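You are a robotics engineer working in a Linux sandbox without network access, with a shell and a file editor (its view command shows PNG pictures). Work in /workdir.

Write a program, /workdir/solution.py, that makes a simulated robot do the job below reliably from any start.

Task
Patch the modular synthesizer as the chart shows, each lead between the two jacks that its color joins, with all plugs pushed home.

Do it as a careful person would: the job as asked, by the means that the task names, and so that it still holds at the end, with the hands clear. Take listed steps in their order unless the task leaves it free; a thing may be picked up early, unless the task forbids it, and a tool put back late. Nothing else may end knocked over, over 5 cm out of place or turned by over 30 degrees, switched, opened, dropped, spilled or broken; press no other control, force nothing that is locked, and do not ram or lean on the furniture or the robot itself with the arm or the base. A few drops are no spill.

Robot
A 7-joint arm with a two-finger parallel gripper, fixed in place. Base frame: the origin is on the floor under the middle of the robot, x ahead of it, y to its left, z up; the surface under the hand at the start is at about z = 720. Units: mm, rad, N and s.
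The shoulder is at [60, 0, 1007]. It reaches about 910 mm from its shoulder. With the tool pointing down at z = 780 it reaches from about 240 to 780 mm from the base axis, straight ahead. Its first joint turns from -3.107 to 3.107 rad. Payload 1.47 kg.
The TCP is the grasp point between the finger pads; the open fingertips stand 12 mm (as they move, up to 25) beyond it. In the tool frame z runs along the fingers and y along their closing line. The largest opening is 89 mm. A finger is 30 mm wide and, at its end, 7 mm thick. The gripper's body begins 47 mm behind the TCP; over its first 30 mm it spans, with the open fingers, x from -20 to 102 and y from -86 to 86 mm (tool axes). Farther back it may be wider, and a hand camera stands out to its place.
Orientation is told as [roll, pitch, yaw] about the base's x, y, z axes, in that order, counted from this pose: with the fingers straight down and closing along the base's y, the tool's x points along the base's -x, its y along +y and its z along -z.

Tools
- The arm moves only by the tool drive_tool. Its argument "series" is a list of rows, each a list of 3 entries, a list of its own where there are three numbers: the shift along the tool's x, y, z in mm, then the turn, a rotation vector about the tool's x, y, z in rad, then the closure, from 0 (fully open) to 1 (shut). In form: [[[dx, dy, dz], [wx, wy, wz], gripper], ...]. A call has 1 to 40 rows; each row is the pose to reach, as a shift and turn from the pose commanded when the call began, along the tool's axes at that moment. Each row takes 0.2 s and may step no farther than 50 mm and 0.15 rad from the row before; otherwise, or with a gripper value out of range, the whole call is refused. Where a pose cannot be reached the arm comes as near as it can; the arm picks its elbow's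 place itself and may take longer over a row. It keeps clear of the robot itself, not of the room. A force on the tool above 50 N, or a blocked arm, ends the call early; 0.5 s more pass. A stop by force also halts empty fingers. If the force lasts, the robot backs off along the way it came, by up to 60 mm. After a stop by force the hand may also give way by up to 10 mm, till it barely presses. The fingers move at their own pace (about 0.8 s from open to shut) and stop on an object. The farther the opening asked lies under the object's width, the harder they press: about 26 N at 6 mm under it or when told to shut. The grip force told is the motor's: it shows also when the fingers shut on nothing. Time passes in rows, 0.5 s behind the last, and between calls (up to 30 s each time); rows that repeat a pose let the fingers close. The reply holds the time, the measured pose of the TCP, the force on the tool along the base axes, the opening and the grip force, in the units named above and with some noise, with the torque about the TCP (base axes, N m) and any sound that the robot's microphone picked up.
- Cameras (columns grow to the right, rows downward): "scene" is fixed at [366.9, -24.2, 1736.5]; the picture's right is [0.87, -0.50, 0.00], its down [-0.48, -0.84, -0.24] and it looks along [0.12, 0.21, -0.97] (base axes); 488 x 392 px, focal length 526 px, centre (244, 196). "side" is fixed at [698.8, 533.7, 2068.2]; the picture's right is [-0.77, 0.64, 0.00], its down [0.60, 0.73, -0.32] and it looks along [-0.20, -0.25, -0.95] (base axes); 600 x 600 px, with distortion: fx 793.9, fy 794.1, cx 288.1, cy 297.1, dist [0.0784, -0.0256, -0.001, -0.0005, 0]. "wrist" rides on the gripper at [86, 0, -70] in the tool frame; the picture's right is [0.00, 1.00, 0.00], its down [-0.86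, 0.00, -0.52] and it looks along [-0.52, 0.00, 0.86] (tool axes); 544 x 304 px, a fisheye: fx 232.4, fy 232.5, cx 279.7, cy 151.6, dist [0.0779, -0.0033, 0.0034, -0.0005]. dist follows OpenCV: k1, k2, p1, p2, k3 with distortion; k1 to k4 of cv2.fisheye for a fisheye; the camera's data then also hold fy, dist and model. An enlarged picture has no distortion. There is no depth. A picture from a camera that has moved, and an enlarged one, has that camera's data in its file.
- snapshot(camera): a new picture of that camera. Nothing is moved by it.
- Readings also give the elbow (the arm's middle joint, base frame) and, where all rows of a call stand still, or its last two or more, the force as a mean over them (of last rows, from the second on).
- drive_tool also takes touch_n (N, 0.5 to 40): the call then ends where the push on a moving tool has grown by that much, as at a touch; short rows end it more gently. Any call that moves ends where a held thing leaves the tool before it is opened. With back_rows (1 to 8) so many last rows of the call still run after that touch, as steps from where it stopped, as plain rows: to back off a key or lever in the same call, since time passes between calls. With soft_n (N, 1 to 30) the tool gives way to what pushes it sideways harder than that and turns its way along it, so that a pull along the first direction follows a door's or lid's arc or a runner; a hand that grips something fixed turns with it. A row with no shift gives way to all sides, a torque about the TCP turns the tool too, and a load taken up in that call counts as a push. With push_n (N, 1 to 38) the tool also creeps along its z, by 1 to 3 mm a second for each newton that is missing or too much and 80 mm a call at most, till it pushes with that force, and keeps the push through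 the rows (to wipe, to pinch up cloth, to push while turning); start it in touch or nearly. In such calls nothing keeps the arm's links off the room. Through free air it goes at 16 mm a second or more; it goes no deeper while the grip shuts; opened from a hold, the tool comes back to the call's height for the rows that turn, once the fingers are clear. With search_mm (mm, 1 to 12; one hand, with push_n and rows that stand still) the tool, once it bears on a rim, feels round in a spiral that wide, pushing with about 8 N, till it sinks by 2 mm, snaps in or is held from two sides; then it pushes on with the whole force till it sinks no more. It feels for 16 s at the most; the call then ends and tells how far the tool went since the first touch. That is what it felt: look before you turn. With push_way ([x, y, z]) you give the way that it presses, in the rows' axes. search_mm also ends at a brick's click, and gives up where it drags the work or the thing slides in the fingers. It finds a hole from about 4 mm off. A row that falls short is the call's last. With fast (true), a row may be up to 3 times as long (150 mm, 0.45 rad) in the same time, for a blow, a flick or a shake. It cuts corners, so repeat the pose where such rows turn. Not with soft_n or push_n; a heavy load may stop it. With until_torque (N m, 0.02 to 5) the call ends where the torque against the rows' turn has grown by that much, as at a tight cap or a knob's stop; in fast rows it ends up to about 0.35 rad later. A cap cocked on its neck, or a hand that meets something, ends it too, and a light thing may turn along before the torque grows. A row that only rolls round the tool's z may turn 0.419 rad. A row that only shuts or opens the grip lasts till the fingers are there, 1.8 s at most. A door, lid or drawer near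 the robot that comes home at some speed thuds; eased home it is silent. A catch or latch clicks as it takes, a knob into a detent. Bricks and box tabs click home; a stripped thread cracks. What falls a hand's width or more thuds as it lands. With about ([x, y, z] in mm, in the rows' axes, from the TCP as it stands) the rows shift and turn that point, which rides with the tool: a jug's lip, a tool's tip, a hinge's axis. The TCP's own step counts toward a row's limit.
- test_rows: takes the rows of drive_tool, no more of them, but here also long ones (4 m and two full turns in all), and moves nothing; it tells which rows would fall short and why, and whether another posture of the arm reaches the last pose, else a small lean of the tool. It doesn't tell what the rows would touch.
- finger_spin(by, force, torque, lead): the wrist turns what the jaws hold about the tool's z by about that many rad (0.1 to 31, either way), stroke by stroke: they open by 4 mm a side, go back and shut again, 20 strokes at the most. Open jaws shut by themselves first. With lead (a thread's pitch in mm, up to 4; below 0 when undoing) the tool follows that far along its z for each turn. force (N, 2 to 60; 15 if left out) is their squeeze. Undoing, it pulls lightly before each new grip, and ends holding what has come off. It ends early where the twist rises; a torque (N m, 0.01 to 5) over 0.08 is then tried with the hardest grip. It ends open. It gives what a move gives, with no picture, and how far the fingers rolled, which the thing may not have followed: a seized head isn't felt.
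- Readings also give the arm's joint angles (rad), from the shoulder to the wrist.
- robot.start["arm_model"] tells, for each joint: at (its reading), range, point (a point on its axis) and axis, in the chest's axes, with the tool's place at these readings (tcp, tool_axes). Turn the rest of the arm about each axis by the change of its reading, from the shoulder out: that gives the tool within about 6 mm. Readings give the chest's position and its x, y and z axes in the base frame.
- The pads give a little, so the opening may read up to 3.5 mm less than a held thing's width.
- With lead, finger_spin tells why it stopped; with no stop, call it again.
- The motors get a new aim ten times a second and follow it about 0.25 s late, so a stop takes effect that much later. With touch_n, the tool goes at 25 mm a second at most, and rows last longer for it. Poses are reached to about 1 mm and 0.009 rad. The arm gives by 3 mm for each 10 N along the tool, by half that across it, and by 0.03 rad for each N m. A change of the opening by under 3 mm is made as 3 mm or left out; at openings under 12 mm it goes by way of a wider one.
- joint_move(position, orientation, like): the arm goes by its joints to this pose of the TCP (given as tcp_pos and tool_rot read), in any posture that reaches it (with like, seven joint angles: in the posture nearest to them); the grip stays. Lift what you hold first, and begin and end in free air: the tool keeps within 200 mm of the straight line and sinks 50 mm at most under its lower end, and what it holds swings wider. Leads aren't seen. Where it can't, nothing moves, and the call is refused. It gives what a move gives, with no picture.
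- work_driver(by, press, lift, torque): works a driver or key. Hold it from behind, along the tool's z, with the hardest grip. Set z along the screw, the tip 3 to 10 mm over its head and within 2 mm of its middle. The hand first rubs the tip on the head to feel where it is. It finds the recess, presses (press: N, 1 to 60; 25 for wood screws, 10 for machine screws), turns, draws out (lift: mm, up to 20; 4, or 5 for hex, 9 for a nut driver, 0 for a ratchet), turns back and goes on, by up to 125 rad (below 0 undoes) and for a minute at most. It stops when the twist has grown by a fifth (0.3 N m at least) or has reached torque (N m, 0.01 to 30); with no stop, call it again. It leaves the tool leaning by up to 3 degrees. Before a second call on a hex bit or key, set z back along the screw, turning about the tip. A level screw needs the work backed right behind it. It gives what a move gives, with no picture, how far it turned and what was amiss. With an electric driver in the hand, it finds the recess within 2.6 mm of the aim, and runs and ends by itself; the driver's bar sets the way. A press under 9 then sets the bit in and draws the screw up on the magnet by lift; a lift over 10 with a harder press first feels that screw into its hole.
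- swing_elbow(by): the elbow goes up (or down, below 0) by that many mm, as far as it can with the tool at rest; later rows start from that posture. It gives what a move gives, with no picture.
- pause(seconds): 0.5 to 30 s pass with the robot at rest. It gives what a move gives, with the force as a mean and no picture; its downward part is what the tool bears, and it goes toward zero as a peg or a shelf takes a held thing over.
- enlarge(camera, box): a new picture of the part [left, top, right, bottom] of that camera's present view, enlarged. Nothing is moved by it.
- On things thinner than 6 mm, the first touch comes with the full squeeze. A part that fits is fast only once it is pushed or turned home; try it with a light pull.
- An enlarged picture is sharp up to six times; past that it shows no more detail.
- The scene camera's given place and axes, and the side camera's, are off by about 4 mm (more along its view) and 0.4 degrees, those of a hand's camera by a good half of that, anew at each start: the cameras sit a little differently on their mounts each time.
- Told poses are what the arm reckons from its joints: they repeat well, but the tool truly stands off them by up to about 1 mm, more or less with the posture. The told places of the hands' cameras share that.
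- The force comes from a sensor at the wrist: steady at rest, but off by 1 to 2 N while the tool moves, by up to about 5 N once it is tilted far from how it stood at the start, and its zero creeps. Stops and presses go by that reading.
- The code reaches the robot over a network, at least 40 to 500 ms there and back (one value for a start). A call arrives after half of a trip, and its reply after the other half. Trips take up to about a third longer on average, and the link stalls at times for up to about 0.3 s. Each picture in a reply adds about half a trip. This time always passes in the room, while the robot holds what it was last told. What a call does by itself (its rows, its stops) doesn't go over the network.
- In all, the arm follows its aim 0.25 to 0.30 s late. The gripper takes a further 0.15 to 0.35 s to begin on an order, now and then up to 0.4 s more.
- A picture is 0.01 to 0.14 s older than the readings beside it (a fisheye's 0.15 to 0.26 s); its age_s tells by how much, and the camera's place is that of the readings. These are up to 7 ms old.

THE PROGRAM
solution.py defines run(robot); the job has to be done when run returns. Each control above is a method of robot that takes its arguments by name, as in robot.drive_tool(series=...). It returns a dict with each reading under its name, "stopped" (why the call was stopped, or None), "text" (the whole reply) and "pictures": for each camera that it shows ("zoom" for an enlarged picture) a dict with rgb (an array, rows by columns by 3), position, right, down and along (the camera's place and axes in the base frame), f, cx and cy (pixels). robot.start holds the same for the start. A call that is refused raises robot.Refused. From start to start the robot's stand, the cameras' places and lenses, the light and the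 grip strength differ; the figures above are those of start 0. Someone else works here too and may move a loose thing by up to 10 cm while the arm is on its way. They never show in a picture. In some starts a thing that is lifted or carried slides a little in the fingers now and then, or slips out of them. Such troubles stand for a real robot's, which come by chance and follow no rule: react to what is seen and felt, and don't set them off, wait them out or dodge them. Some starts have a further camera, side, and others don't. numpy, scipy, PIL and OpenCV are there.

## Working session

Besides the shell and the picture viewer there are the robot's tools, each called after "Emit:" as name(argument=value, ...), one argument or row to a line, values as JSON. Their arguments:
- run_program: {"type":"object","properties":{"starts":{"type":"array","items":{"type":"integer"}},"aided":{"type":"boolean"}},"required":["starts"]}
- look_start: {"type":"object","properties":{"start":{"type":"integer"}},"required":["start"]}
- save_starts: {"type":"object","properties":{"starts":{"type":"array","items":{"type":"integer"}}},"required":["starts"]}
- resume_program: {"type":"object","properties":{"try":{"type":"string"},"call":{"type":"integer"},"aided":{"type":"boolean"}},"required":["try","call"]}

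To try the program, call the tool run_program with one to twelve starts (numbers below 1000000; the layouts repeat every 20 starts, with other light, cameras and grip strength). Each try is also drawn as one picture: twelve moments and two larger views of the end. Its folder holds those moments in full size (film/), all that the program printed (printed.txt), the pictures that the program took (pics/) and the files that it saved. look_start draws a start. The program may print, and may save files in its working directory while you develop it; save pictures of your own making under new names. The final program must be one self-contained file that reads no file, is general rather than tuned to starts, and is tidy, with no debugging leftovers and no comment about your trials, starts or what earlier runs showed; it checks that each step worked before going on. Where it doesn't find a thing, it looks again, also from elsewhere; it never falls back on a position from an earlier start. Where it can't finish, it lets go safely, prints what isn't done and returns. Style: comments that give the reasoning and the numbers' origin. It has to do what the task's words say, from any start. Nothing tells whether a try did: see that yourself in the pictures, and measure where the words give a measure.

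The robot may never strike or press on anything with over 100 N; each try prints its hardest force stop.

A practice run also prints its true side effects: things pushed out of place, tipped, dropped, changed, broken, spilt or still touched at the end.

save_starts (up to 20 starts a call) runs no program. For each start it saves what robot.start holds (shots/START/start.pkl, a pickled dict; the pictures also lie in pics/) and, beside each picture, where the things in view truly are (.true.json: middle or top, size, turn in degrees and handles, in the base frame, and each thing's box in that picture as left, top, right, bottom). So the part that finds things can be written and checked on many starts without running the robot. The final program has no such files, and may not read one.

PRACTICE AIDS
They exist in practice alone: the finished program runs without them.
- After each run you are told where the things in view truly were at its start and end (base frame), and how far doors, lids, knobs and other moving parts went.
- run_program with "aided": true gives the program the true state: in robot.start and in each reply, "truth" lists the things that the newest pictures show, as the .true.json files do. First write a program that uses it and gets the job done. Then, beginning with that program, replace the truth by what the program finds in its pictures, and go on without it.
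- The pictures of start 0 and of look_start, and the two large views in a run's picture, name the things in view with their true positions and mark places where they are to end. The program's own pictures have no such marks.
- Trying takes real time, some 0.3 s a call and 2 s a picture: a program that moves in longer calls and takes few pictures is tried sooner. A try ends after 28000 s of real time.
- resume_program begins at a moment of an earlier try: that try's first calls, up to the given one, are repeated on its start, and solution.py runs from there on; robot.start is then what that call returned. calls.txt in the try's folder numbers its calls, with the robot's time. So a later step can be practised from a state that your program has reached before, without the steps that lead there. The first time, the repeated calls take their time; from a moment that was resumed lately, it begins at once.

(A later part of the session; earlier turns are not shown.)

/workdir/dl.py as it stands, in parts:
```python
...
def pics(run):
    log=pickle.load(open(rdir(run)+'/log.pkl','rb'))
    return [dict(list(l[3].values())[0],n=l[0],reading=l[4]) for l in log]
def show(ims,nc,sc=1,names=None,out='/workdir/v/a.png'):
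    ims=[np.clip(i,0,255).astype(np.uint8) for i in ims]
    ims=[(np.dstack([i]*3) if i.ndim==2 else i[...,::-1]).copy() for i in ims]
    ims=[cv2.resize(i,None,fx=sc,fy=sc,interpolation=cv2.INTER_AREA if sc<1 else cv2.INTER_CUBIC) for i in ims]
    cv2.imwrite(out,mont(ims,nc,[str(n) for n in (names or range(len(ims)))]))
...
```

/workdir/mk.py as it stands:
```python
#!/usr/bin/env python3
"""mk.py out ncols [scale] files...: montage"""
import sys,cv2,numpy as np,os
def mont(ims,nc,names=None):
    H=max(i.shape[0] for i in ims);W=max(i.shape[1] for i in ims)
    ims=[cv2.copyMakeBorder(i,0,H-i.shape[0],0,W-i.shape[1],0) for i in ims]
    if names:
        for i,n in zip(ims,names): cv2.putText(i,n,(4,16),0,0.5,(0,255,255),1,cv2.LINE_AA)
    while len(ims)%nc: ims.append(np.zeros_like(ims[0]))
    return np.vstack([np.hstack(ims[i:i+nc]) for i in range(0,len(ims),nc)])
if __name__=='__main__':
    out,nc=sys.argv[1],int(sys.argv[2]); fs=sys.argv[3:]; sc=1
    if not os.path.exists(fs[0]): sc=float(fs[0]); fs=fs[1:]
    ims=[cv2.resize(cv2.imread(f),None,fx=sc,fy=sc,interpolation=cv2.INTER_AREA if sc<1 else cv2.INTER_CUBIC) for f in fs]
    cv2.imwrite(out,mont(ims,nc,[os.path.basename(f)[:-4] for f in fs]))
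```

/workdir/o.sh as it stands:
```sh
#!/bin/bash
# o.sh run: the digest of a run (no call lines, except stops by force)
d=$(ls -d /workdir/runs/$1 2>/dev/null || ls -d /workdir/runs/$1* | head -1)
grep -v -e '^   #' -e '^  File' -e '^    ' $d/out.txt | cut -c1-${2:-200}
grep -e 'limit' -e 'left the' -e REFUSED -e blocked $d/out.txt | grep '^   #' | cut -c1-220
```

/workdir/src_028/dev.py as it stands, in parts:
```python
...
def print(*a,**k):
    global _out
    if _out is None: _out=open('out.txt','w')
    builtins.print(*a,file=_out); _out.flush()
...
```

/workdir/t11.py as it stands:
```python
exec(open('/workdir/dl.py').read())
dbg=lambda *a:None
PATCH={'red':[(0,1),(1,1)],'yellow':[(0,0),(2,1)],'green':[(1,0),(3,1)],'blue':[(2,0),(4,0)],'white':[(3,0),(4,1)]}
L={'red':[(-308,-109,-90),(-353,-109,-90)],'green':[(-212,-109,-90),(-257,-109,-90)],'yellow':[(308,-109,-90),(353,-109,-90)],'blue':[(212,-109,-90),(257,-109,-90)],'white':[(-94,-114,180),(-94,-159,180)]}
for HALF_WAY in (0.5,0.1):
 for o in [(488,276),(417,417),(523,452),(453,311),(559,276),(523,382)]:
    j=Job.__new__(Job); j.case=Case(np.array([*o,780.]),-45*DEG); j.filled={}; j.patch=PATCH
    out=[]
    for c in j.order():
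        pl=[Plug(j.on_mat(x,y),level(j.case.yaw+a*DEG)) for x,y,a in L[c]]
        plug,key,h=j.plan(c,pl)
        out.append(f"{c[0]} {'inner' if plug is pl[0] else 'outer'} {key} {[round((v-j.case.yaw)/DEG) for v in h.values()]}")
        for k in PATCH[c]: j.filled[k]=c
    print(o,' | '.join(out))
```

```bash
cd /workdir && : > e1.py && cat dl.py && sed -e 's/^dbg=lambda.*/dbg=print/' -e 's/for HALF_WAY in (0.5,0.1)/for HALF_WAY in (0.5,)/' t11.py > t11v.py && time python3 t11v.py | head -130; diff src_028/f_job.py src/f_job.py | head -220
```

```text
import glob,pickle,sys
for f in sorted(glob.glob('/workdir/src/[a-z]_*.py')): exec(compile(open(f).read(),f,'exec'))
from mk import mont
def pics(run):
    log=pickle.load(open(rdir(run)+'/log.pkl','rb'))
    return [dict(list(l[3].values())[0],n=l[0],reading=l[4]) for l in log]
def show(ims,nc,sc=1,names=None,out='/workdir/v/a.png'):
    ims=[np.clip(i,0,255).astype(np.uint8) for i in ims]
    ims=[(np.dstack([i]*3) if i.ndim==2 else i[...,::-1]).copy() for i in ims]
    ims=[cv2.resize(i,None,fx=sc,fy=sc,interpolation=cv2.INTER_AREA if sc<1 else cv2.INTER_CUBIC) for i in ims]
    cv2.imwrite(out,mont(ims,nc,[str(n) for n in (names or range(len(ims)))]))
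np.set_printoptions(precision=2,suppress=True,linewidth=200)

def load(run):
    d=rdir(run)
    c,m=pickle.load(open(d+'/cal.pkl','rb'))
    P=pics(run)
    g=white_balance([View(p,m,1.0,25) for p in P[:5]],Case(*c))
    return Case(*c),[View(p,m,g,p['reading']['grip_width']) for p in P]
def tool(v):
    r=v.picture['reading']; return np.array(r['tcp_pos']),Rotation.from_euler('xyz',r['tool_rot']).as_matrix()@TOOL_AT_ZERO

def rdir(run): return sorted(glob.glob(f'/workdir/runs/{run}*'),key=len)[0]
option [-308. -109.] (0, 1) 37 260 -80 -64 0
option [-308. -109.] (1, 1) 67 250 260 -65 -30
option [-353. -109.] (0, 1) 57 -70 -80 -44 30
option [-353. -109.] (1, 1) 26 -80 260 -42 0
option [ 308. -109.] (0, 0) 593 -50 -90 58 -5
option [ 308. -109.] (2, 1) 622 -40 260 88 -5
option [ 353. -109.] (0, 0) 617 260 -90 10 -55
option [ 353. -109.] (2, 1) 112 240 260 13 -85
option [-212. -109.] (1, 0) 99 250 -90 -60 -65
option [-212. -109.] (3, 1) 184 -60 -80 348 -5
option [-257. -109.] (1, 0) -7 -40 -90 -1 5
option [-257. -109.] (3, 1) 61 -30 250 12 -5
option [ -94. -114.] (3, 0) 44 -10 -90 -88 1
option [ -94. -114.] (4, 1) 145 10 230 -68 -19
option [ -94. -159.] (3, 0) 204 230 -90 -184 -119
option [ -94. -159.] (4, 1) 115 -10 -90 288 1
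option [ 212. -109.] (2, 0) 14 -90 -90 32 0
option [ 212. -109.] (4, 0) 123 -60 240 85 0
option [ 257. -109.] (2, 0) 39 240 -90 8 -30
option [ 257. -109.] (4, 0) 137 -80 -90 -276 10
(488, 276) r outer (1, 1) [-80, 260] | y outer (2, 1) [240, 260] | g outer (1, 0) [-40, -90] | w inner (3, 0) [-10, -90] | b inner (2, 0) [-90, -90]
option [-308. -109.] (0, 1) 102 240 -60 -84 0
option [-308. -109.] (1, 1) 22 260 270 -55 -10
option [-353. -109.] (0, 1) 137 -60 -60 -34 60
option [-353. -109.] (1, 1) 25 -60 270 -22 30
option [ 308. -109.] (0, 0) 632 -60 -70 48 5
option [ 308. -109.] (2, 1) 587 -50 270 78 -5
option [ 353. -109.] (0, 0) 638 270 -70 20 -25
option [ 353. -109.] (2, 1) 61 260 270 33 -55
option [-212. -109.] (1, 0) 74 270 -80 -40 -35
option [-212. -109.] (3, 1) 100 250 270 -62 -65
option [-257. -109.] (1, 0) 17 -50 -80 -11 5
option [-257. -109.] (3, 1) -10 -40 270 2 5
option [ -94. -114.] (3, 0) 66 -20 -80 -98 1
option [ -94. -114.] (4, 1) 65 10 250 -68 1
option [ -94. -159.] (3, 0) 184 250 -80 -164 -89
option [ -94. -159.] (4, 1) 140 -20 -80 278 1
option [ 212. -109.] (2, 0) 81 -70 -80 52 30
option [ 212. -109.] (4, 0) 57 -80 260 65 0
option [ 257. -109.] (2, 0) 38 260 -80 28 0
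option [ 257. -109.] (4, 0) 97 250 260 54 -30
(417, 417) r inner (1, 1) [260, 270] | y outer (2, 1) [260, 270] | g outer (3, 1) [-40, 270] | w inner (4, 1) [10, 250] | b outer (2, 0) [260, -80]
option [-308. -109.] (0, 1) 67 250 -70 -74 0
option [-308. -109.] (1, 1) 52 260 260 -55 -20
option [-353. -109.] (0, 1) 97 -60 -70 -34 50
option [-353. -109.] (1, 1) 31 -70 260 -32 10
option [ 308. -109.] (0, 0) 632 -60 -70 48 5
option [ 308. -109.] (2, 1) 622 -40 260 88 -5
option [ 353. -109.] (0, 0) 643 260 -70 10 -35
option [ 353. -109.] (2, 1) 106 250 260 23 -75
option [-212. -109.] (1, 0) 94 260 -80 -50 -45
option [-212. -109.] (3, 1) 145 250 260 -62 -75
option [-257. -109.] (1, 0) 17 -50 -80 -11 5
option [-257. -109.] (3, 1) 25 -40 260 2 -5
option [ -94. -114.] (3, 0) 66 -20 -80 -98 1
option [ -94. -114.] (4, 1) 123 -30 250 -108 -39
option [ -94. -159.] (3, 0) 184 250 -80 -164 -89
option [ -94. -159.] (4, 1) 143 -30 -80 268 -9
option [ 212. -109.] (2, 0) 81 -70 -80 52 30
option [ 212. -109.] (4, 0) 87 -70 250 75 0
option [ 257. -109.] (2, 0) 44 250 -80 18 -10
option [ 257. -109.] (4, 0) 143 240 250 44 -50
(523, 452) r outer (1, 1) [-70, 260] | y outer (2, 1) [250, 260] | g outer (1, 0) [-50, -80] | w inner (3, 0) [-20, -80] | b outer (2, 0) [250, -80]
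option [-308. -109.] (0, 1) 67 250 -70 -74 0
option [-308. -109.] (1, 1) 67 250 260 -65 -30
option [-353. -109.] (0, 1) 92 -70 -70 -44 40
option [-353. -109.] (1, 1) 31 -70 260 -32 10
option [ 308. -109.] (0, 0) 607 -60 -80 48 -5
option [ 308. -109.] (2, 1) 622 -40 260 88 -5
option [ 353. -109.] (0, 0) 628 260 -80 10 -45
option [ 353. -109.] (2, 1) 106 250 260 23 -75
option [-212. -109.] (1, 0) 99 250 -90 -60 -65
option [-212. -109.] (3, 1) 202 240 250 -72 -95
option [-257. -109.] (1, 0) -7 -40 -90 -1 5
option [-257. -109.] (3, 1) 61 -30 250 12 -5
option [ -94. -114.] (3, 0) 44 -10 -90 -88 1
option [ -94. -114.] (4, 1) 90 20 240 -58 1
option [ -94. -159.] (3, 0) 187 240 -90 -174 -109
option [ -94. -159.] (4, 1) 115 -10 -90 288 1
option [ 212. -109.] (2, 0) 35 -80 -90 42 10
option [ 212. -109.] (4, 0) 87 -70 250 75 0
option [ 257. -109.] (2, 0) 33 250 -90 18 -20
option [ 257. -109.] (4, 0) 157 210 250 14 -80
(453, 311) r outer (1, 1) [-70, 260] | y outer (2, 1) [250, 260] | g outer (1, 0) [-40, -90] | w inner (3, 0) [-10, -90] | b outer (2, 0) [250, -90]
option [-308. -109.] (0, 1) 52 250 -80 -74 -10
option [-308. -109.] (1, 1) 117 240 250 -75 -50
option [-353. -109.] (0, 1) 52 -80 -80 -54 20
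option [-353. -109.] (1, 1) 46 -70 250 -32 0
option [ 308. -109.] (0, 0) 593 -50 -90 58 -5
option [ 308. -109.] (2, 1) 657 -30 250 98 -5
option [ 353. -109.] (0, 0) 622 250 -90 0 -65
option [ 353. -109.] (2, 1) 144 -50 -80 -277 5
option [-212. -109.] (1, 0) 115 240 -90 -70 -75
option [-212. -109.] (3, 1) 165 -40 -90 -352 5
option [-257. -109.] (1, 0) -7 -40 -90 -1 5
option [-257. -109.] (3, 1) 97 -20 240 22 -5
option [ -94. -114.] (3, 0) 44 -10 -90 -88 1
option [ -94. -114.] (4, 1) 190 -20 230 -98 -49
option [ -94. -159.] (3, 0) 204 230 -90 -184 -119
option [ -94. -159.] (4, 1) 118 -20 -90 278 -9
option [ 212. -109.] (2, 0) 14 -90 -90 32 0
option [ 212. -109.] (4, 0) 123 -60 240 85 0
option [ 257. -109.] (2, 0) 39 240 -90 8 -30
option [ 257. -109.] (4, 0) 137 -80 -90 -276 10
(559, 276) r outer (1, 1) [-70, 250] | y outer (2, 1) [-50, -80] | g outer (1, 0) [-40, -90] | w inner (3, 0) [-10, -90] | b inner (2, 0) [-90, -90]
option [-308. -109.] (0, 1) 67 250 -70 -74 0
option [-308. -109.] (1, 1) 67 250 260 -65 -30
option [-353. -109.] (0, 1) 92 -70 -70 -44 40
option [-353. -109.] (1, 1) 31 -70 260 -32 10
option [ 308. -109.] (0, 0) 607 -60 -80 48 -5
option [ 308. -109.] (2, 1) 622 -40 260 88 -5
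option [ 353. -109.] (0, 0) 628 260 -80 10 -45
option [ 353. -109.] (2, 1) 106 250 260 23 -75
option [-212. -109.] (1, 0) 110 250 -80 -60 -55
option [-212. -109.] (3, 1) 202 240 250 -72 -95
option [-257. -109.] (1, 0) 17 -50 -80 -11 5
option [-257. -109.] (3, 1) 61 -30 250 12 -5
option [ -94. -114.] (3, 0) 44 -10 -90 -88 1
option [ -94. -114.] (4, 1) 148 -20 240 -98 -39
option [ -94. -159.] (3, 0) 187 240 -90 -174 -109
option [ -94. -159.] (4, 1) 118 -20 -90 278 -9
option [ 212. -109.] (2, 0) 35 -80 -90 42 10
option [ 212. -109.] (4, 0) 87 -70 250 75 0
option [ 257. -109.] (2, 0) 33 250 -90 18 -20
option [ 257. -109.] (4, 0) 143 240 250 44 -50
(523, 382) r outer (1, 1) [-70, 260] | y outer (2, 1) [250, 260] | g outer (1, 0) [-50, -80] | w inner (3, 0) [-10, -90] | b outer (2, 0) [250, -90]
2a3,5
> HALF_WAY = 0.5
> 
> 
10a14
>         self.headings = {}                                   # jack: the planned heading of the hand
28c32
<         return [in_reach(end.at_height(max(end.p[2], cruise))) for end in (self.hand.pose, pose)] + [pose]
---
>         return [end.at_height(max(end.p[2], cruise)) for end in (self.hand.pose, pose)] + [pose]
61c65,66
<             if gap_to_furniture(self.case, pose) > 25 and self.hand.can_reach(*self.route(pose)):
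---
>             if (gap_to_furniture(self.case, pose) > 25 and np.linalg.norm(to_wrist(pose)) < WRIST_REACH + 25
>                     and self.hand.can_reach(*self.route(pose))):
92c97,98
<         self.panel = PanelMap([view.remounted(self.hand.mount) for view, _ in sightings], self.case)
---
>         self.hand.gains = white_balance([view for view, _ in sightings], self.case)
>         self.panel = PanelMap([view.corrected(self.hand.mount, self.hand.gains) for view, _ in sightings], self.case)
201c207
<         self.hand.move(*stops, step=30, touch_n=4)
---
>         self.hand.move(*stops, step=30, insist=True, touch_n=4)
243,252c249,254
<     def insertion_yaw(self, held, key, wish):
<         """From which side to lean in: clear of the upright plugs, within reach, and then as wished."""
<         others = [other for other in self.filled if other != key]
< 
<         def deep(yaw):
<             return Pose.putting(held.tip, self.case.jack(key) - 20 * UP, yaw, held.angle)
< 
<         def cost(yaw):
<             pose = deep(yaw)
<             gaps = [gap_to_plugs(self.case, pose, others, height) for height in (44, 80)]
---
>     def approaches(self, key, held, standing):
>         """Poses with the held plug deep in a jack, leaning to all sides, and what speaks against each."""
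>         poses, costs = [], []
>         for yaw in self.case.yaw + np.arange(0, 360, 10) * DEG:
>             pose = Pose.putting(held.tip, self.case.jack(key) - 20 * UP, yaw, held.angle)
>             gaps = [gap_to_plugs(self.case, pose, standing, height) for height in (44, 80)]
255c257,262
<             return 1000 * sum(faults) + wish(pose) / DEG - min(gaps[1], 15)
---
>             poses.append(pose)
>             costs.append((1000 * sum(faults) - min(gaps[1], 15)) * DEG)
>         return poses, np.array(costs)
> 
>     def plan(self, colour, plugs):
>         """Which plug goes first, to which jack, and from which sides the hand leans in for both.
257,260c264,293
<         for yaw in sorted(self.case.yaw + np.arange(0, 360, 10) * DEG, key=cost):
<             if self.hand.can_reach(*self.route(deep(yaw))):
<                 dbg('yaw', round(wrap(yaw - self.case.yaw) / DEG))
<                 return yaw
---
>         A loop that drops on the panel gets under a barrel. It stands clear when it is not twisted
>         and when its cord leaves the hand for the back as the second plug goes in.
>         """
>         options = []
>         for (plug, other), (key, mate) in itertools.product(itertools.permutations(plugs),
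>                                                             itertools.permutations(self.patch[colour])):
>             firsts, first_costs = self.approaches(key, swung_plug(SWUNG_ANGLE), self.filled)
>             seconds, second_costs = self.approaches(mate, swung_plug(SWUNG_ANGLE), [*self.filled, key])
>             first_turns = np.array([heading(pose) - heading(grasp_of(plug)) for pose in firsts])
>             second_turns = np.array([heading(pose) - heading(grasp_of(other)) for pose in seconds])
>             line, drawn_out = plug.middle - other.middle, self.case.jack(key) - other.middle
>             half_way = twist(first_turns, line, drawn_out)
>             at_end = twist(first_turns[:, None] + second_turns, line, self.case.jack(key) - self.case.jack(mate))
>             astray = np.array([wrap(pose.yaw - self.case.yaw + 90 * DEG) for pose in seconds])
>             costs = (first_costs + HALF_WAY * np.abs(half_way))[:, None] + second_costs + 3 * np.abs(astray) + np.abs(at_end)
>             costs += 10 * (np.linalg.norm(drawn_out) > CORD_LENGTH - 45) + 50 * (not self.can_take(plug))
>             first, second = np.unravel_index(costs.argmin(), costs.shape)
>             dbg('option', np.round(self.case.to_local(plug.middle)[:2]), key, *[round(a / DEG) for a in (costs.min(), heading(firsts[first]) - self.case.yaw, heading(seconds[second]) - self.case.yaw, half_way[first], at_end[first, second])])
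>             options.append((costs.min(), plug, key, {key: heading(firsts[first]), mate: heading(seconds[second])}))
>         return min(options, key=lambda option: option[0])[1:]
> 
>     def insertion_yaw(self, held, key):
>         """The free side that is nearest to the planned one, or else to the front."""
>         poses, costs = self.approaches(key, held, self.filled)
>         costs += [abs(heading(pose) - self.headings[key]) if key in self.headings
>                   else abs(wrap(pose.yaw - self.case.yaw + 90 * DEG)) for pose in poses]
>         for index in np.argsort(costs):
>             if self.hand.can_reach(*self.route(poses[index])):
>                 dbg('yaw', round((heading(poses[index]) - self.case.yaw) / DEG))
>                 return poses[index].yaw
263,264c296,297
<     def carry(self, hover, anchor, fall):
<         """Brings the held plug high over its jack. A second plug lays its lead's arch to the side of fall."""
---
>     def way_to(self, hover, anchor, fall):
>         """Stops that bring the held plug high over its jack. A second plug lays its lead's arch towards fall."""
266c299
<         places = [(3 * raised.p + above.p) / 4, above.p]     # the hand turns early, while the cord is drawn out
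---
>         places = [(3 * raised.p + above.p) / 4, above.p]
269c302,306
<         self.haul(raised, *[in_reach(hover._replace(p=place)) for place in places])
---
>         # The hand turns along the way, and has done so by the last stop but one.
>         end = self.hand.path([hover], np.inf, np.inf)[-1]
>         shares = np.minimum(np.arange(1, len(places) + 1) / (len(places) - 1), 1)
>         return [raised] + [Pose(place, raised.yaw + share * (end.yaw - raised.yaw),
>                                 raised.lean + share * (end.lean - raised.lean)) for place, share in zip(places, shares)]
280c317
<         self.haul(in_reach(hover.moved(45 * UP)), hover)
---
>         self.haul(hover.moved(45 * UP), hover)
377a415,431
>     def can_take(self, plug):
>         return self.gap(grasp_of(plug).moved(3 * UP)) > 2.5
> 
>     def choose(self, colour):
>         """The plug to take and its jack."""
>         plugs = self.find(colour)
>         if len(plugs) < 2:
>             free = [key for key in self.patch[colour] if key not in self.filled]
>             return plugs[0], min(free, key=lambda key: np.linalg.norm(self.case.jack(key) - plugs[0].middle))
>         plug, key, headings = self.plan(colour, plugs)
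>         self.headings.update(headings)
>         return plug, key
> 
>     def fall_side(self, key, mate):
>         fall = unit(np.cross(UP, self.case.jack(mate) - self.case.jack(key)))
>         return fall * (np.sign(fall @ self.case.axes[:, 1]) or 1)
> 
381,392c435,440
<         # The inner plug goes first, and to the farther jack if the cord allows: that leaves it untwisted.
<         plugs = sorted(self.find(colour), key=lambda plug: (self.gap(grasp_of(plug).moved(3 * UP)) < 2.5,
<                                                             np.linalg.norm(plug.middle - self.case.origin)))
<         plug, other = plugs[0], plugs[-1]
<         free = sorted((key for key in self.patch[colour] if key not in self.filled),
<                       key=lambda key: np.linalg.norm(self.case.jack(key) - other.middle))
<         key = free[-1] if np.linalg.norm(self.case.jack(free[-1]) - other.middle) < CORD_LENGTH - 45 else free[0]
<         anchor, fall = other.along(-80.0), None              # where the cord has to go from the hand
<         if len(free) == 1:
<             anchor = self.case.jack(next(mate for mate in self.patch[colour] if mate != key))
<             fall = unit(np.cross(UP, anchor - self.case.jack(key)))
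<             fall *= np.sign(fall @ self.case.axes[:, 1]) or 1
---
>         plug, key = self.choose(colour)
>         self.loose[colour] = [lying for lying in self.loose[colour] if lying is not plug]
>         mate = next(mate for mate in self.patch[colour] if mate != key)
>         anchor, fall = [plug, *self.loose[colour]][-1].along(-80.0), None      # where the cord has to go from the hand
>         if mate in self.filled:
>             anchor, fall = self.case.jack(mate), self.fall_side(key, mate)
400,401d447
<         self.loose[colour] = [lying for lying in self.loose[colour] if lying is not plug]
<         trail = [self.hand.pose]
403,411c449,450
<         trail.append(self.hand.pose)
< 
<         def wish(pose):
<             """The cord should not be wound round the hand, and should leave it on the side of the fall."""
<             bend = abs(cord_bend([*trail, pose], anchor))
<             return bend if fall is None else abs(wrap(pose.yaw - bearing(-fall))) + 3 * max(bend - 105 * DEG, 0)
< 
<         yaw = self.sides[key] = self.insertion_yaw(held, key, wish)
<         self.carry(Pose.putting(held.tip, self.case.jack(key) + 25 * UP, yaw, held.angle), anchor, fall)
---
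>         yaw = self.sides[key] = self.insertion_yaw(held, key)
>         self.haul(*self.way_to(Pose.putting(held.tip, self.case.jack(key) + 25 * UP, yaw, held.angle), anchor, fall))
real	0m6.326s
user	0m6.334s
sys	0m0.054s
```

```bash
cd /workdir && cat pv.py o2.sh queue.txt; ls runs | tail -30; grep -nE "^=====|^yaw|^push|^Trying|WIPE|RELEAN|INSPECT" runs/028_start22/out.txt | cut -c1-220 | head -80
```

```text
# pv.py run(s) labels... : montage of labelled pictures
import sys
exec(open('/workdir/dl.py').read())
runs=sys.argv[1].split(','); keys=sys.argv[2].split(','); size=int(sys.argv[3]); nc=int(sys.argv[4])
ims=[];nm=[]
for r in runs:
    for i,p in enumerate(pics(r)):
        l=p['reading']['label']
        if i>4 and any(k in l or k==str(i) for k in keys):
            im=p['rgb']; h,w=im.shape[:2]
            if w>h*1.2: im=im[:,(w-h)//2:(w+h)//2]
            ims.append(cv2.resize(im,(size,size),interpolation=cv2.INTER_AREA)); nm.append(f"{r.replace('_start',':')} {i} {l}")
show(ims,nc,names=nm)
#!/bin/bash
# o2.sh run [starts]: one line per plug
r=$1; shift
for d in $(ls -d /workdir/runs/${r}_start*); do
 s=${d##*start}; if [ -n "$1" ] && [[ ! " $* " =~ " $s " ]]; then continue; fi
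 echo "--- $s"; /workdir/o.sh ${r}_start$s 300 | grep -v -e ^loose -e ^case -e ^miss -e '^T in' | sed 's/np.float64//g' | tr '\n' '|' | sed 's/=====/\n==/g; s/  */ /g; s/\[ /[/g; s/ \]/]/g'; echo; done
dict(run='028_start20',first=(3,0),yaws=(-10,-90))
dict(run='028_start20',yaws=(230,-50))
dict(run='028_start20',colour='yellow',filled=['red'])
027_start11
027_start14
027_start15
027_start3
027_start4
027_start5
027_start6
027_start7
027_start8
027_start9
028_start20
028_start21
028_start22
028_start23
028_start24
028_start25
028_start26
028_start27
028_start28
028_start29
028_start30
028_start31
029_start24
030_start20
031_start20
032_start20
033_start20
034_start20
035_start20
036_start20
46:===== red (1, 1)
73:yaw -100
95:push 8 11.0 
97:push 22 0.3 snap
113:===== red (0, 1)
137:yaw -100
159:push 8 11.0 
161:push 22 -0.6 snap
177:===== yellow (2, 1)
205:yaw -70
223:push 8 11.0 
225:push 22 -0.7 snap
241:===== yellow (0, 0)
269:yaw -60
289:push 8 11.7 
291:push 22 -0.1 snap
307:===== green (3, 1)
330:yaw -110
349:push 8 8.5 
351:push 22 -2.5 snap
367:===== green (1, 0)
392:yaw -100
414:push 8 11.1 
416:push 22 2.5 
418:push 30 1.4 
420:push 38 0.6 
426:Trying again: the green plug did not snap into jack (1, 0).
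448:INSPECT {(1, 1): [np.float64(-1.5), np.float64(-0.5), np.float64(-4.0), None], (0, 1): [None, np.float64(-1.5), None, None], (2, 1): [np.float64(-1.5), np.float64(-3.0), np.float64(-3.0), np.float64(-1.5)], (0, 0): [
459:===== white (4, 1)
485:yaw -30
505:push 8 11.5 
507:push 22 0.3 snap
523:===== white (3, 0)
548:yaw -110
567:push 8 12.6 
569:push 22 9.9 
571:push 30 -0.2 snap
587:===== blue (2, 0)
615:yaw -70
622:WIPE -135 35
637:push 8 8.1 
639:push 22 -1.1 
641:push 30 -1.0 
643:push 38 -2.2 snap
659:===== blue (4, 0)
686:yaw -80
704:push 8 10.9 
706:push 22 -0.8 snap
733:INSPECT {(1, 1): [np.float64(-2.0), np.float64(0.0), np.float64(-3.0), None], (0, 1): [None, np.float64(-1.5), None, None], (2, 1): [None, None, np.float64(-2.0), np.float64(-1.5)], (0, 0): [np.float64(-1.5), np.floa
```

```bash
cd /workdir && python3 - <<'E'
exec(open('/workdir/dl.py').read())
for i,p in enumerate(pics('028_start22')): print(i,p['n'],p['reading']['label'],end=' | ')
E
sed -n 367,426p runs/028_start22/out.txt | cut -c1-190
```

```text
0 7 look | 1 10 look | 2 13 look | 3 16 look | 4 19 look | 5 23 look | 6 26 look | 7 29 look | 8 32 look | 9 37 overview | 10 40 look | 11 43 jack | 12 46 close_look | 13 59 look_at_held | 14 62 above red | 15 64 look_at_held | 16 81 home red | 17 87 overview | 18 90 look | 19 93 jack | 20 95 close_look | 21 107 look_at_held | 22 110 above red | 23 112 look_at_held | 24 129 home red | 25 135 overview | 26 138 look | 27 141 jack | 28 144 close_look | 29 158 look_at_held | 30 161 above yellow | 31 163 look_at_held | 32 176 home yellow | 33 182 overview | 34 185 look | 35 188 jack | 36 191 close_look | 37 206 look_at_held | 38 209 above yellow | 39 211 look_at_held | 40 226 home yellow | 41 232 overview | 42 235 look | 43 238 jack | 44 241 close_look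 | 45 252 look_at_held | 46 255 above green | 47 257 look_at_held | 48 271 home green | 49 277 overview | 50 280 look | 51 283 jack | 52 285 close_look | 53 298 look_at_held | 54 301 above green | 55 303 look_at_held | 56 307 touch green | 57 321 home green | 58 328 overview | 59 332 inspect | 60 335 inspect | 61 339 inspect | 62 342 inspect | 63 347 overview | 64 350 look | 65 353 jack | 66 355 close_look | 67 368 look_at_held | 68 372 above white | 69 374 look_at_held | 70 388 home white | 71 394 overview | 72 397 look | 73 400 jack | 74 403 close_look | 75 415 look_at_held | 76 418 above white | 77 420 look_at_held | 78 435 home white | 79 441 overview | 80 444 look | 81 447 jack | 82 450 close_look | 83 464 look_at_held | 84 467 above blue | 85 469 look_at_held | 86 486 home blue | 87 492 overview | 88 495 look | 89 498 jack | 90 500 close_look | 91 514 look_at_held | 92 517 above blue | 93 519 look_at_held | 94 532 home blue | 95 539 overview | 96 543 inspect | 97 546 inspect | 98 550 inspect | 99 553 inspect | ===== green (1, 0)
   #281 test None
   #282 move n=8  t=582.1 p=[ -52.  -101.1  209.9] F=[-0.4  0.6 -0.1] w=25.2 q=[ 0.7  0.1  0.2  2.  -0.   0.8  0. ]  
   #283 enlarge pic51 look
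   #284 move n=23  t=587.6 p=[-242.9 -118.7   26.8] F=[-0.8  0.8  0. ] w=25.2 q=[ 0.9  0.6  0.4  1.7 -0.3  0.9 -1.7]  
   #285 enlarge pic52 close_look
close [-247.6 -123.1  -44.9] -140.7 -3.0
   #286 move n=6 {'touch_n': 8} t=590.5 p=[-258.8 -131.7  -17.9] F=[-0.7  0.8 -0.2] w=25.2 q=[ 1.   0.7  0.3  1.8 -0.3  0.7 -1.6]  
   #287 shift n=12 {'touch_n': 2.5} t=593.0 p=[-258.7 -131.3  -24.8] F=[-0.7  0.3  0.2] w=25.2 q=[ 1.   0.7  0.3  1.8 -0.3  0.7 -1.6]  stopped in row 10: the force on the tool changed by as 
ground 0.2
   #288 shift n=2  t=594.0 p=[-258.9 -131.5  -23.9] F=[-0.8  0.6 -0.2] w=25.2 q=[ 1.   0.7  0.3  1.8 -0.3  0.7 -1.6]  
   #289 shift n=3  t=595.8 p=[-258.9 -131.5  -23.9] F=[-0.9  0.7 -0. ] w=13.6 q=[ 1.   0.7  0.3  1.8 -0.3  0.7 -1.6]  
   #290 move n=11 {'touch_n': 4} t=604.9 p=[-162.1  -55.    60.9] F=[-1.5  0.4  0. ] w=13.6 q=[ 0.6  0.6  0.4  1.7  0.2  0.9 -1.5]  
   #291 move n=2  t=605.8 p=[-162.8  -55.8   36.5] F=[-2.2  0.4  0.3] w=13.6 q=[ 0.6  0.6  0.4  1.7  0.2  0.8 -1.5]  
   #292 move n=2  t=606.8 p=[-161.6  -54.6   35.8] F=[-1.8  0.2  0.4] w=13.6 q=[ 0.6  0.7  0.4  1.7  0.2  0.8 -1.5]  
   #293 shift n=7 {'touch_n': 25} t=608.8 p=[-165.9  -53.6   27.7] F=[-2.3 -2.3  9.3] w=13.6 q=[ 0.7  0.7  0.3  1.7  0.2  0.8 -1.5]  
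   #294 shift n=16 {'touch_n': 25} t=612.6 p=[-176.3  -50.     4.2] F=[-1.8  4.  12.2] w=13.6 q=[ 0.7  0.7  0.3  1.7  0.2  0.7 -1.6]  
miss [-2.4 -5.   5.2] [  8.    1.5 -10.1]
   #295 shift n=4  t=614.0 p=[-177.7  -53.5   -6.7] F=[-4.5  4.   4.9] w=13.6 q=[ 0.7  0.7  0.3  1.7  0.2  0.7 -1.6]  
miss [-0.  -1.5 -5.5] [ 7.3 -0.4 -2.5]
   #296 shift n=2  t=614.9 p=[-182.   -54.5   -8. ] F=[-0.6  0.6 -0.3] w=13.6 q=[ 0.7  0.7  0.3  1.7  0.2  0.7 -1.5]  
   #297 shift n=4  t=616.3 p=[-166.5  -54.3   34.4] F=[-0.8  0.5 -0.4] w=13.6 q=[ 0.7  0.7  0.4  1.7  0.2  0.8 -1.5]  
   #298 enlarge pic53 look_at_held
seen (-0.1,13.7) 22.0
   #299 test None
yaw -100
   #300 move n=20 {'touch_n': 4} t=626.9 p=[-81.   14.  200.2] F=[-0.7  0.6 -0.5] w=13.6 q=[ 0.6  0.4  0.4  1.6 -0.4  0.8 -2.6]  
   #301 snapshot pic54 aim
case [ 0.2 -2.7]
   #302 move n=7 {'touch_n': 4} t=633.9 p=[-58.8 -40.5  73.5] F=[-0.6  0.6  0. ] w=13.6 q=[ 0.6  0.4  0.3  2.  -0.5  0.4 -2.4]  
   #303 enlarge pic55 look_at_held
seen (0.1,14.1) 24.0
   #304 move n=3 {'touch_n': 8} t=635.4 p=[-58.9 -41.2  56.6] F=[-0.7  0.8 -0.3] w=13.6 q=[ 0.6  0.4  0.3  2.  -0.6  0.3 -2.4]  
   #305 shift n=22 {'touch_n': 3} t=638.1 p=[-59.6 -40.8  50.9] F=[-0.7  0.9  1.8] w=13.6 q=[ 0.6  0.4  0.3  2.  -0.7  0.3 -2.3]  stopped in row 11: the force on the tool changed by as much 
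touch [-0.9 -0.5  2. ]
   #306 shift n=6 {'push_n': 6, 'soft_n': 1, 'push_way': [0.4114095370019368, 0.003645792670458989, 0.9114433065526653]} t=639.9 p=[-58.2 -41.   45.5] F=[-0.4  1.4  3.2] w=13.6 q=[ 0.6  0.5 
   #307 enlarge pic56 _dev
   #308 shift n=3 {'push_n': 8, 'search_mm': 7, 'push_way': [0.4132316141641652, 0.0036424941135509425, 0.9106186717237413]} t=658.4 p=[-58.1 -40.   32. ] F=[ 0.  -0.1  7.1] w=13.6 q=[ 0.6  
search [ -1.3   0.8 -17. ]
   #309 shift n=9 {'push_n': 8, 'soft_n': 1, 'push_way': [0.4004427711888383, 0.006414200010224705, 0.916299320659375]} t=660.8 p=[-58.1 -39.9  31.9] F=[-0.3 -0.1  8.2] w=13.6 q=[ 0.6  0.5  
deep [ -1.2   0.8 -17.1]
   #310 shift n=5 {'push_n': 2, 'soft_n': 1, 'push_way': [0.39585617590238437, 0.006428135157026241, 0.9182900234012912]} t=662.3 p=[-58.1 -39.8  32.2] F=[0.9 2.1 3.4] w=13.6 q=[ 0.6  0.5  0
   #311 shift n=3  t=663.9 p=[-57.4 -40.4  32. ] F=[0.4 0.5 2.8] w=25.2 q=[ 0.6  0.5  0.3  2.  -0.7  0.3 -2.4]  
   #312 move n=5 {'touch_n': 6} t=666.4 p=[-61.7 -54.1  67.3] F=[-0.7  0.3 -0.3] w=25.2 q=[ 0.6  0.4  0.3  2.1 -0.7  0.3 -2.3]  
   #313 shift n=3  t=668.2 p=[-61.7 -54.2  67.1] F=[-0.7  0.1 -0.2] w=7.3 q=[ 0.6  0.4  0.3  2.1 -0.7  0.3 -2.3]  
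boot 7.3
   #314 shift n=11 {'push_n': 8, 'soft_n': 1, 'push_way': [0.4286517992581236, -0.004517330054546839, 0.903458482013397]} t=671.0 p=[-60.9 -54.8  64.3] F=[-1.4 -1.2  6.2] w=6.6 q=[ 0.6  0.4 
push 8 11.1 
   #315 shift n=11 {'push_n': 22, 'soft_n': 1, 'push_way': [0.4528862853790682, -0.0017831353876331668, 0.891566505059347]} t=673.8 p=[-61.  -55.8  54.3] F=[-2.3 -1.8 16.6] w=7.3 q=[ 0.7  0.
push 22 2.5 
   #316 shift n=11 {'push_n': 30, 'soft_n': 1, 'push_way': [0.5132780260467263, -0.0034328803992970947, 0.85821552264553]} t=676.5 p=[-61.3 -56.4  50.4] F=[-2.6 -1.7 27.4] w=7.3 q=[ 1.   0.4
push 30 1.4 
   #317 shift n=11 {'push_n': 38, 'soft_n': 1, 'push_way': [0.6202018550083481, -0.009413081200498802, 0.7843857806886333]} t=679.3 p=[-61.8 -59.4  45.7] F=[-3.7 -1.6 35.6] w=6.6 q=[ 0.9  0.
push 38 0.6 
   #318 shift n=9 {'push_n': 2, 'soft_n': 1, 'push_way': [0.7352259718252492, -0.006100316353120999, 0.6777946270766759]} t=680.5 p=[-59.8 -68.   35.8] F=[-3.2 -0.6 17. ] w=0.0 q=[ 0.9  0.4 
   #319 shift n=3  t=682.3 p=[-59.9 -68.1  35.8] F=[-0.9  0.5 -0.3] w=24.8 q=[ 0.9  0.4 -0.1  2.1 -2.2  0.2 -0.7]  
   #320 shift n=12 {'touch_n': 3} t=685.3 p=[ -67.5 -110.    78.1] F=[-0.8  0.5  0. ] w=24.8 q=[ 1.   0.2 -0.1  2.3 -2.   0.2 -0.9]  
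   #321 enlarge pic57 _dev
   #322 move n=9 {'touch_n': 3} t=689.0 p=[ -67.2 -109.8  149.6] F=[-1.1  0.5 -0.5] w=24.8 q=[ 1.   0.  -0.2  2.3 -1.5  0.2 -1.5]  
Trying again: the green plug did not snap into jack (1, 0).
```

```bash
cd /workdir && python3 pv.py 028_start22 '49,51,54,55,56,57,58,59,60,61,62,65' 440 4
```

```text
(no output)
```

View /workdir/v/a.png

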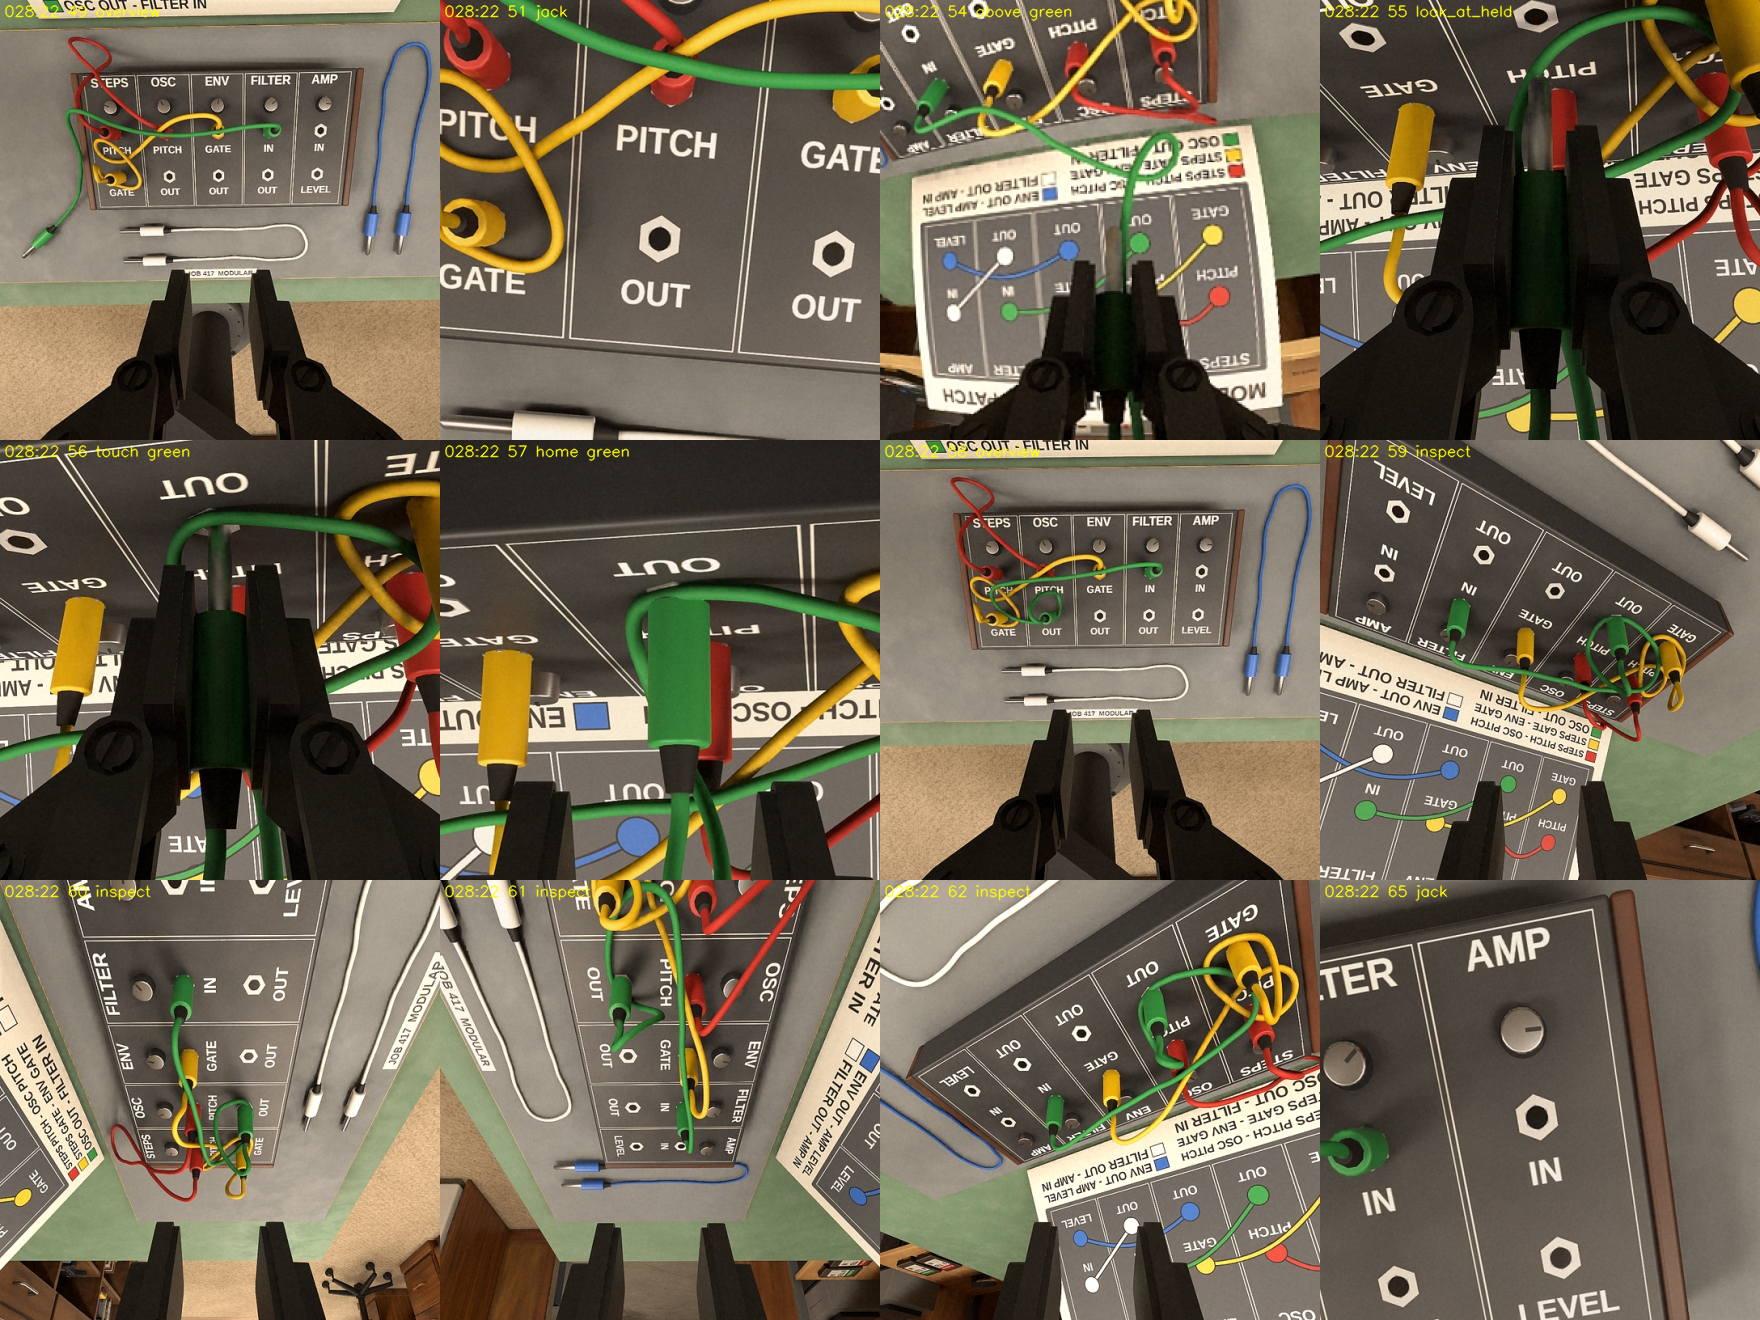

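```bash
cd /workdir && cat > pv2.py <<'E'
# pv2.py run starts 'label#n,...' size cols
import sys
exec(open('/workdir/dl.py').read())
run=sys.argv[1]; starts=sys.argv[2].split(','); keys=sys.argv[3].split(','); size=int(sys.argv[4]); nc=int(sys.argv[5])
ims=[];nm=[]
for s in starts:
    P=pics(f'{run}_start{s}'); L=[p['reading']['label'] for p in P]
    for k in keys:
        lab,n=k.split('#'); nxt=None
        if '>' in n: n,nxt=n.split('>')
        idx=[i for i,l in enumerate(L) if l==lab]
        try:
            i=idx[int(n)]
            if nxt: i=next(j for j in range(i+1,len(L)) if L[j]==nxt)
            im=P[i]['rgb']
        except (IndexError,StopIteration): im=np.zeros((9,9,3),np.uint8); i=-1
        h,w=im.shape[:2]
        if w>h*1.2: im=im[:,(w-h)//2:(w+h)//2]
        if L[i]=='overview': im=im[int(h*.03):int(h*.63),int(h*.1):int(h*.9)]
        ims.append(cv2.resize(im,(size,size),interpolation=cv2.INTER_AREA)); nm.append(f"{s} {i} {L[i]}")
show(ims,nc,names=nm)
E
python3 pv2.py 028 20,21,22,23,24,26,27,28,29,30,31 'above green#1,home green#1>overview' 320 6
```

```text
(no output)
```

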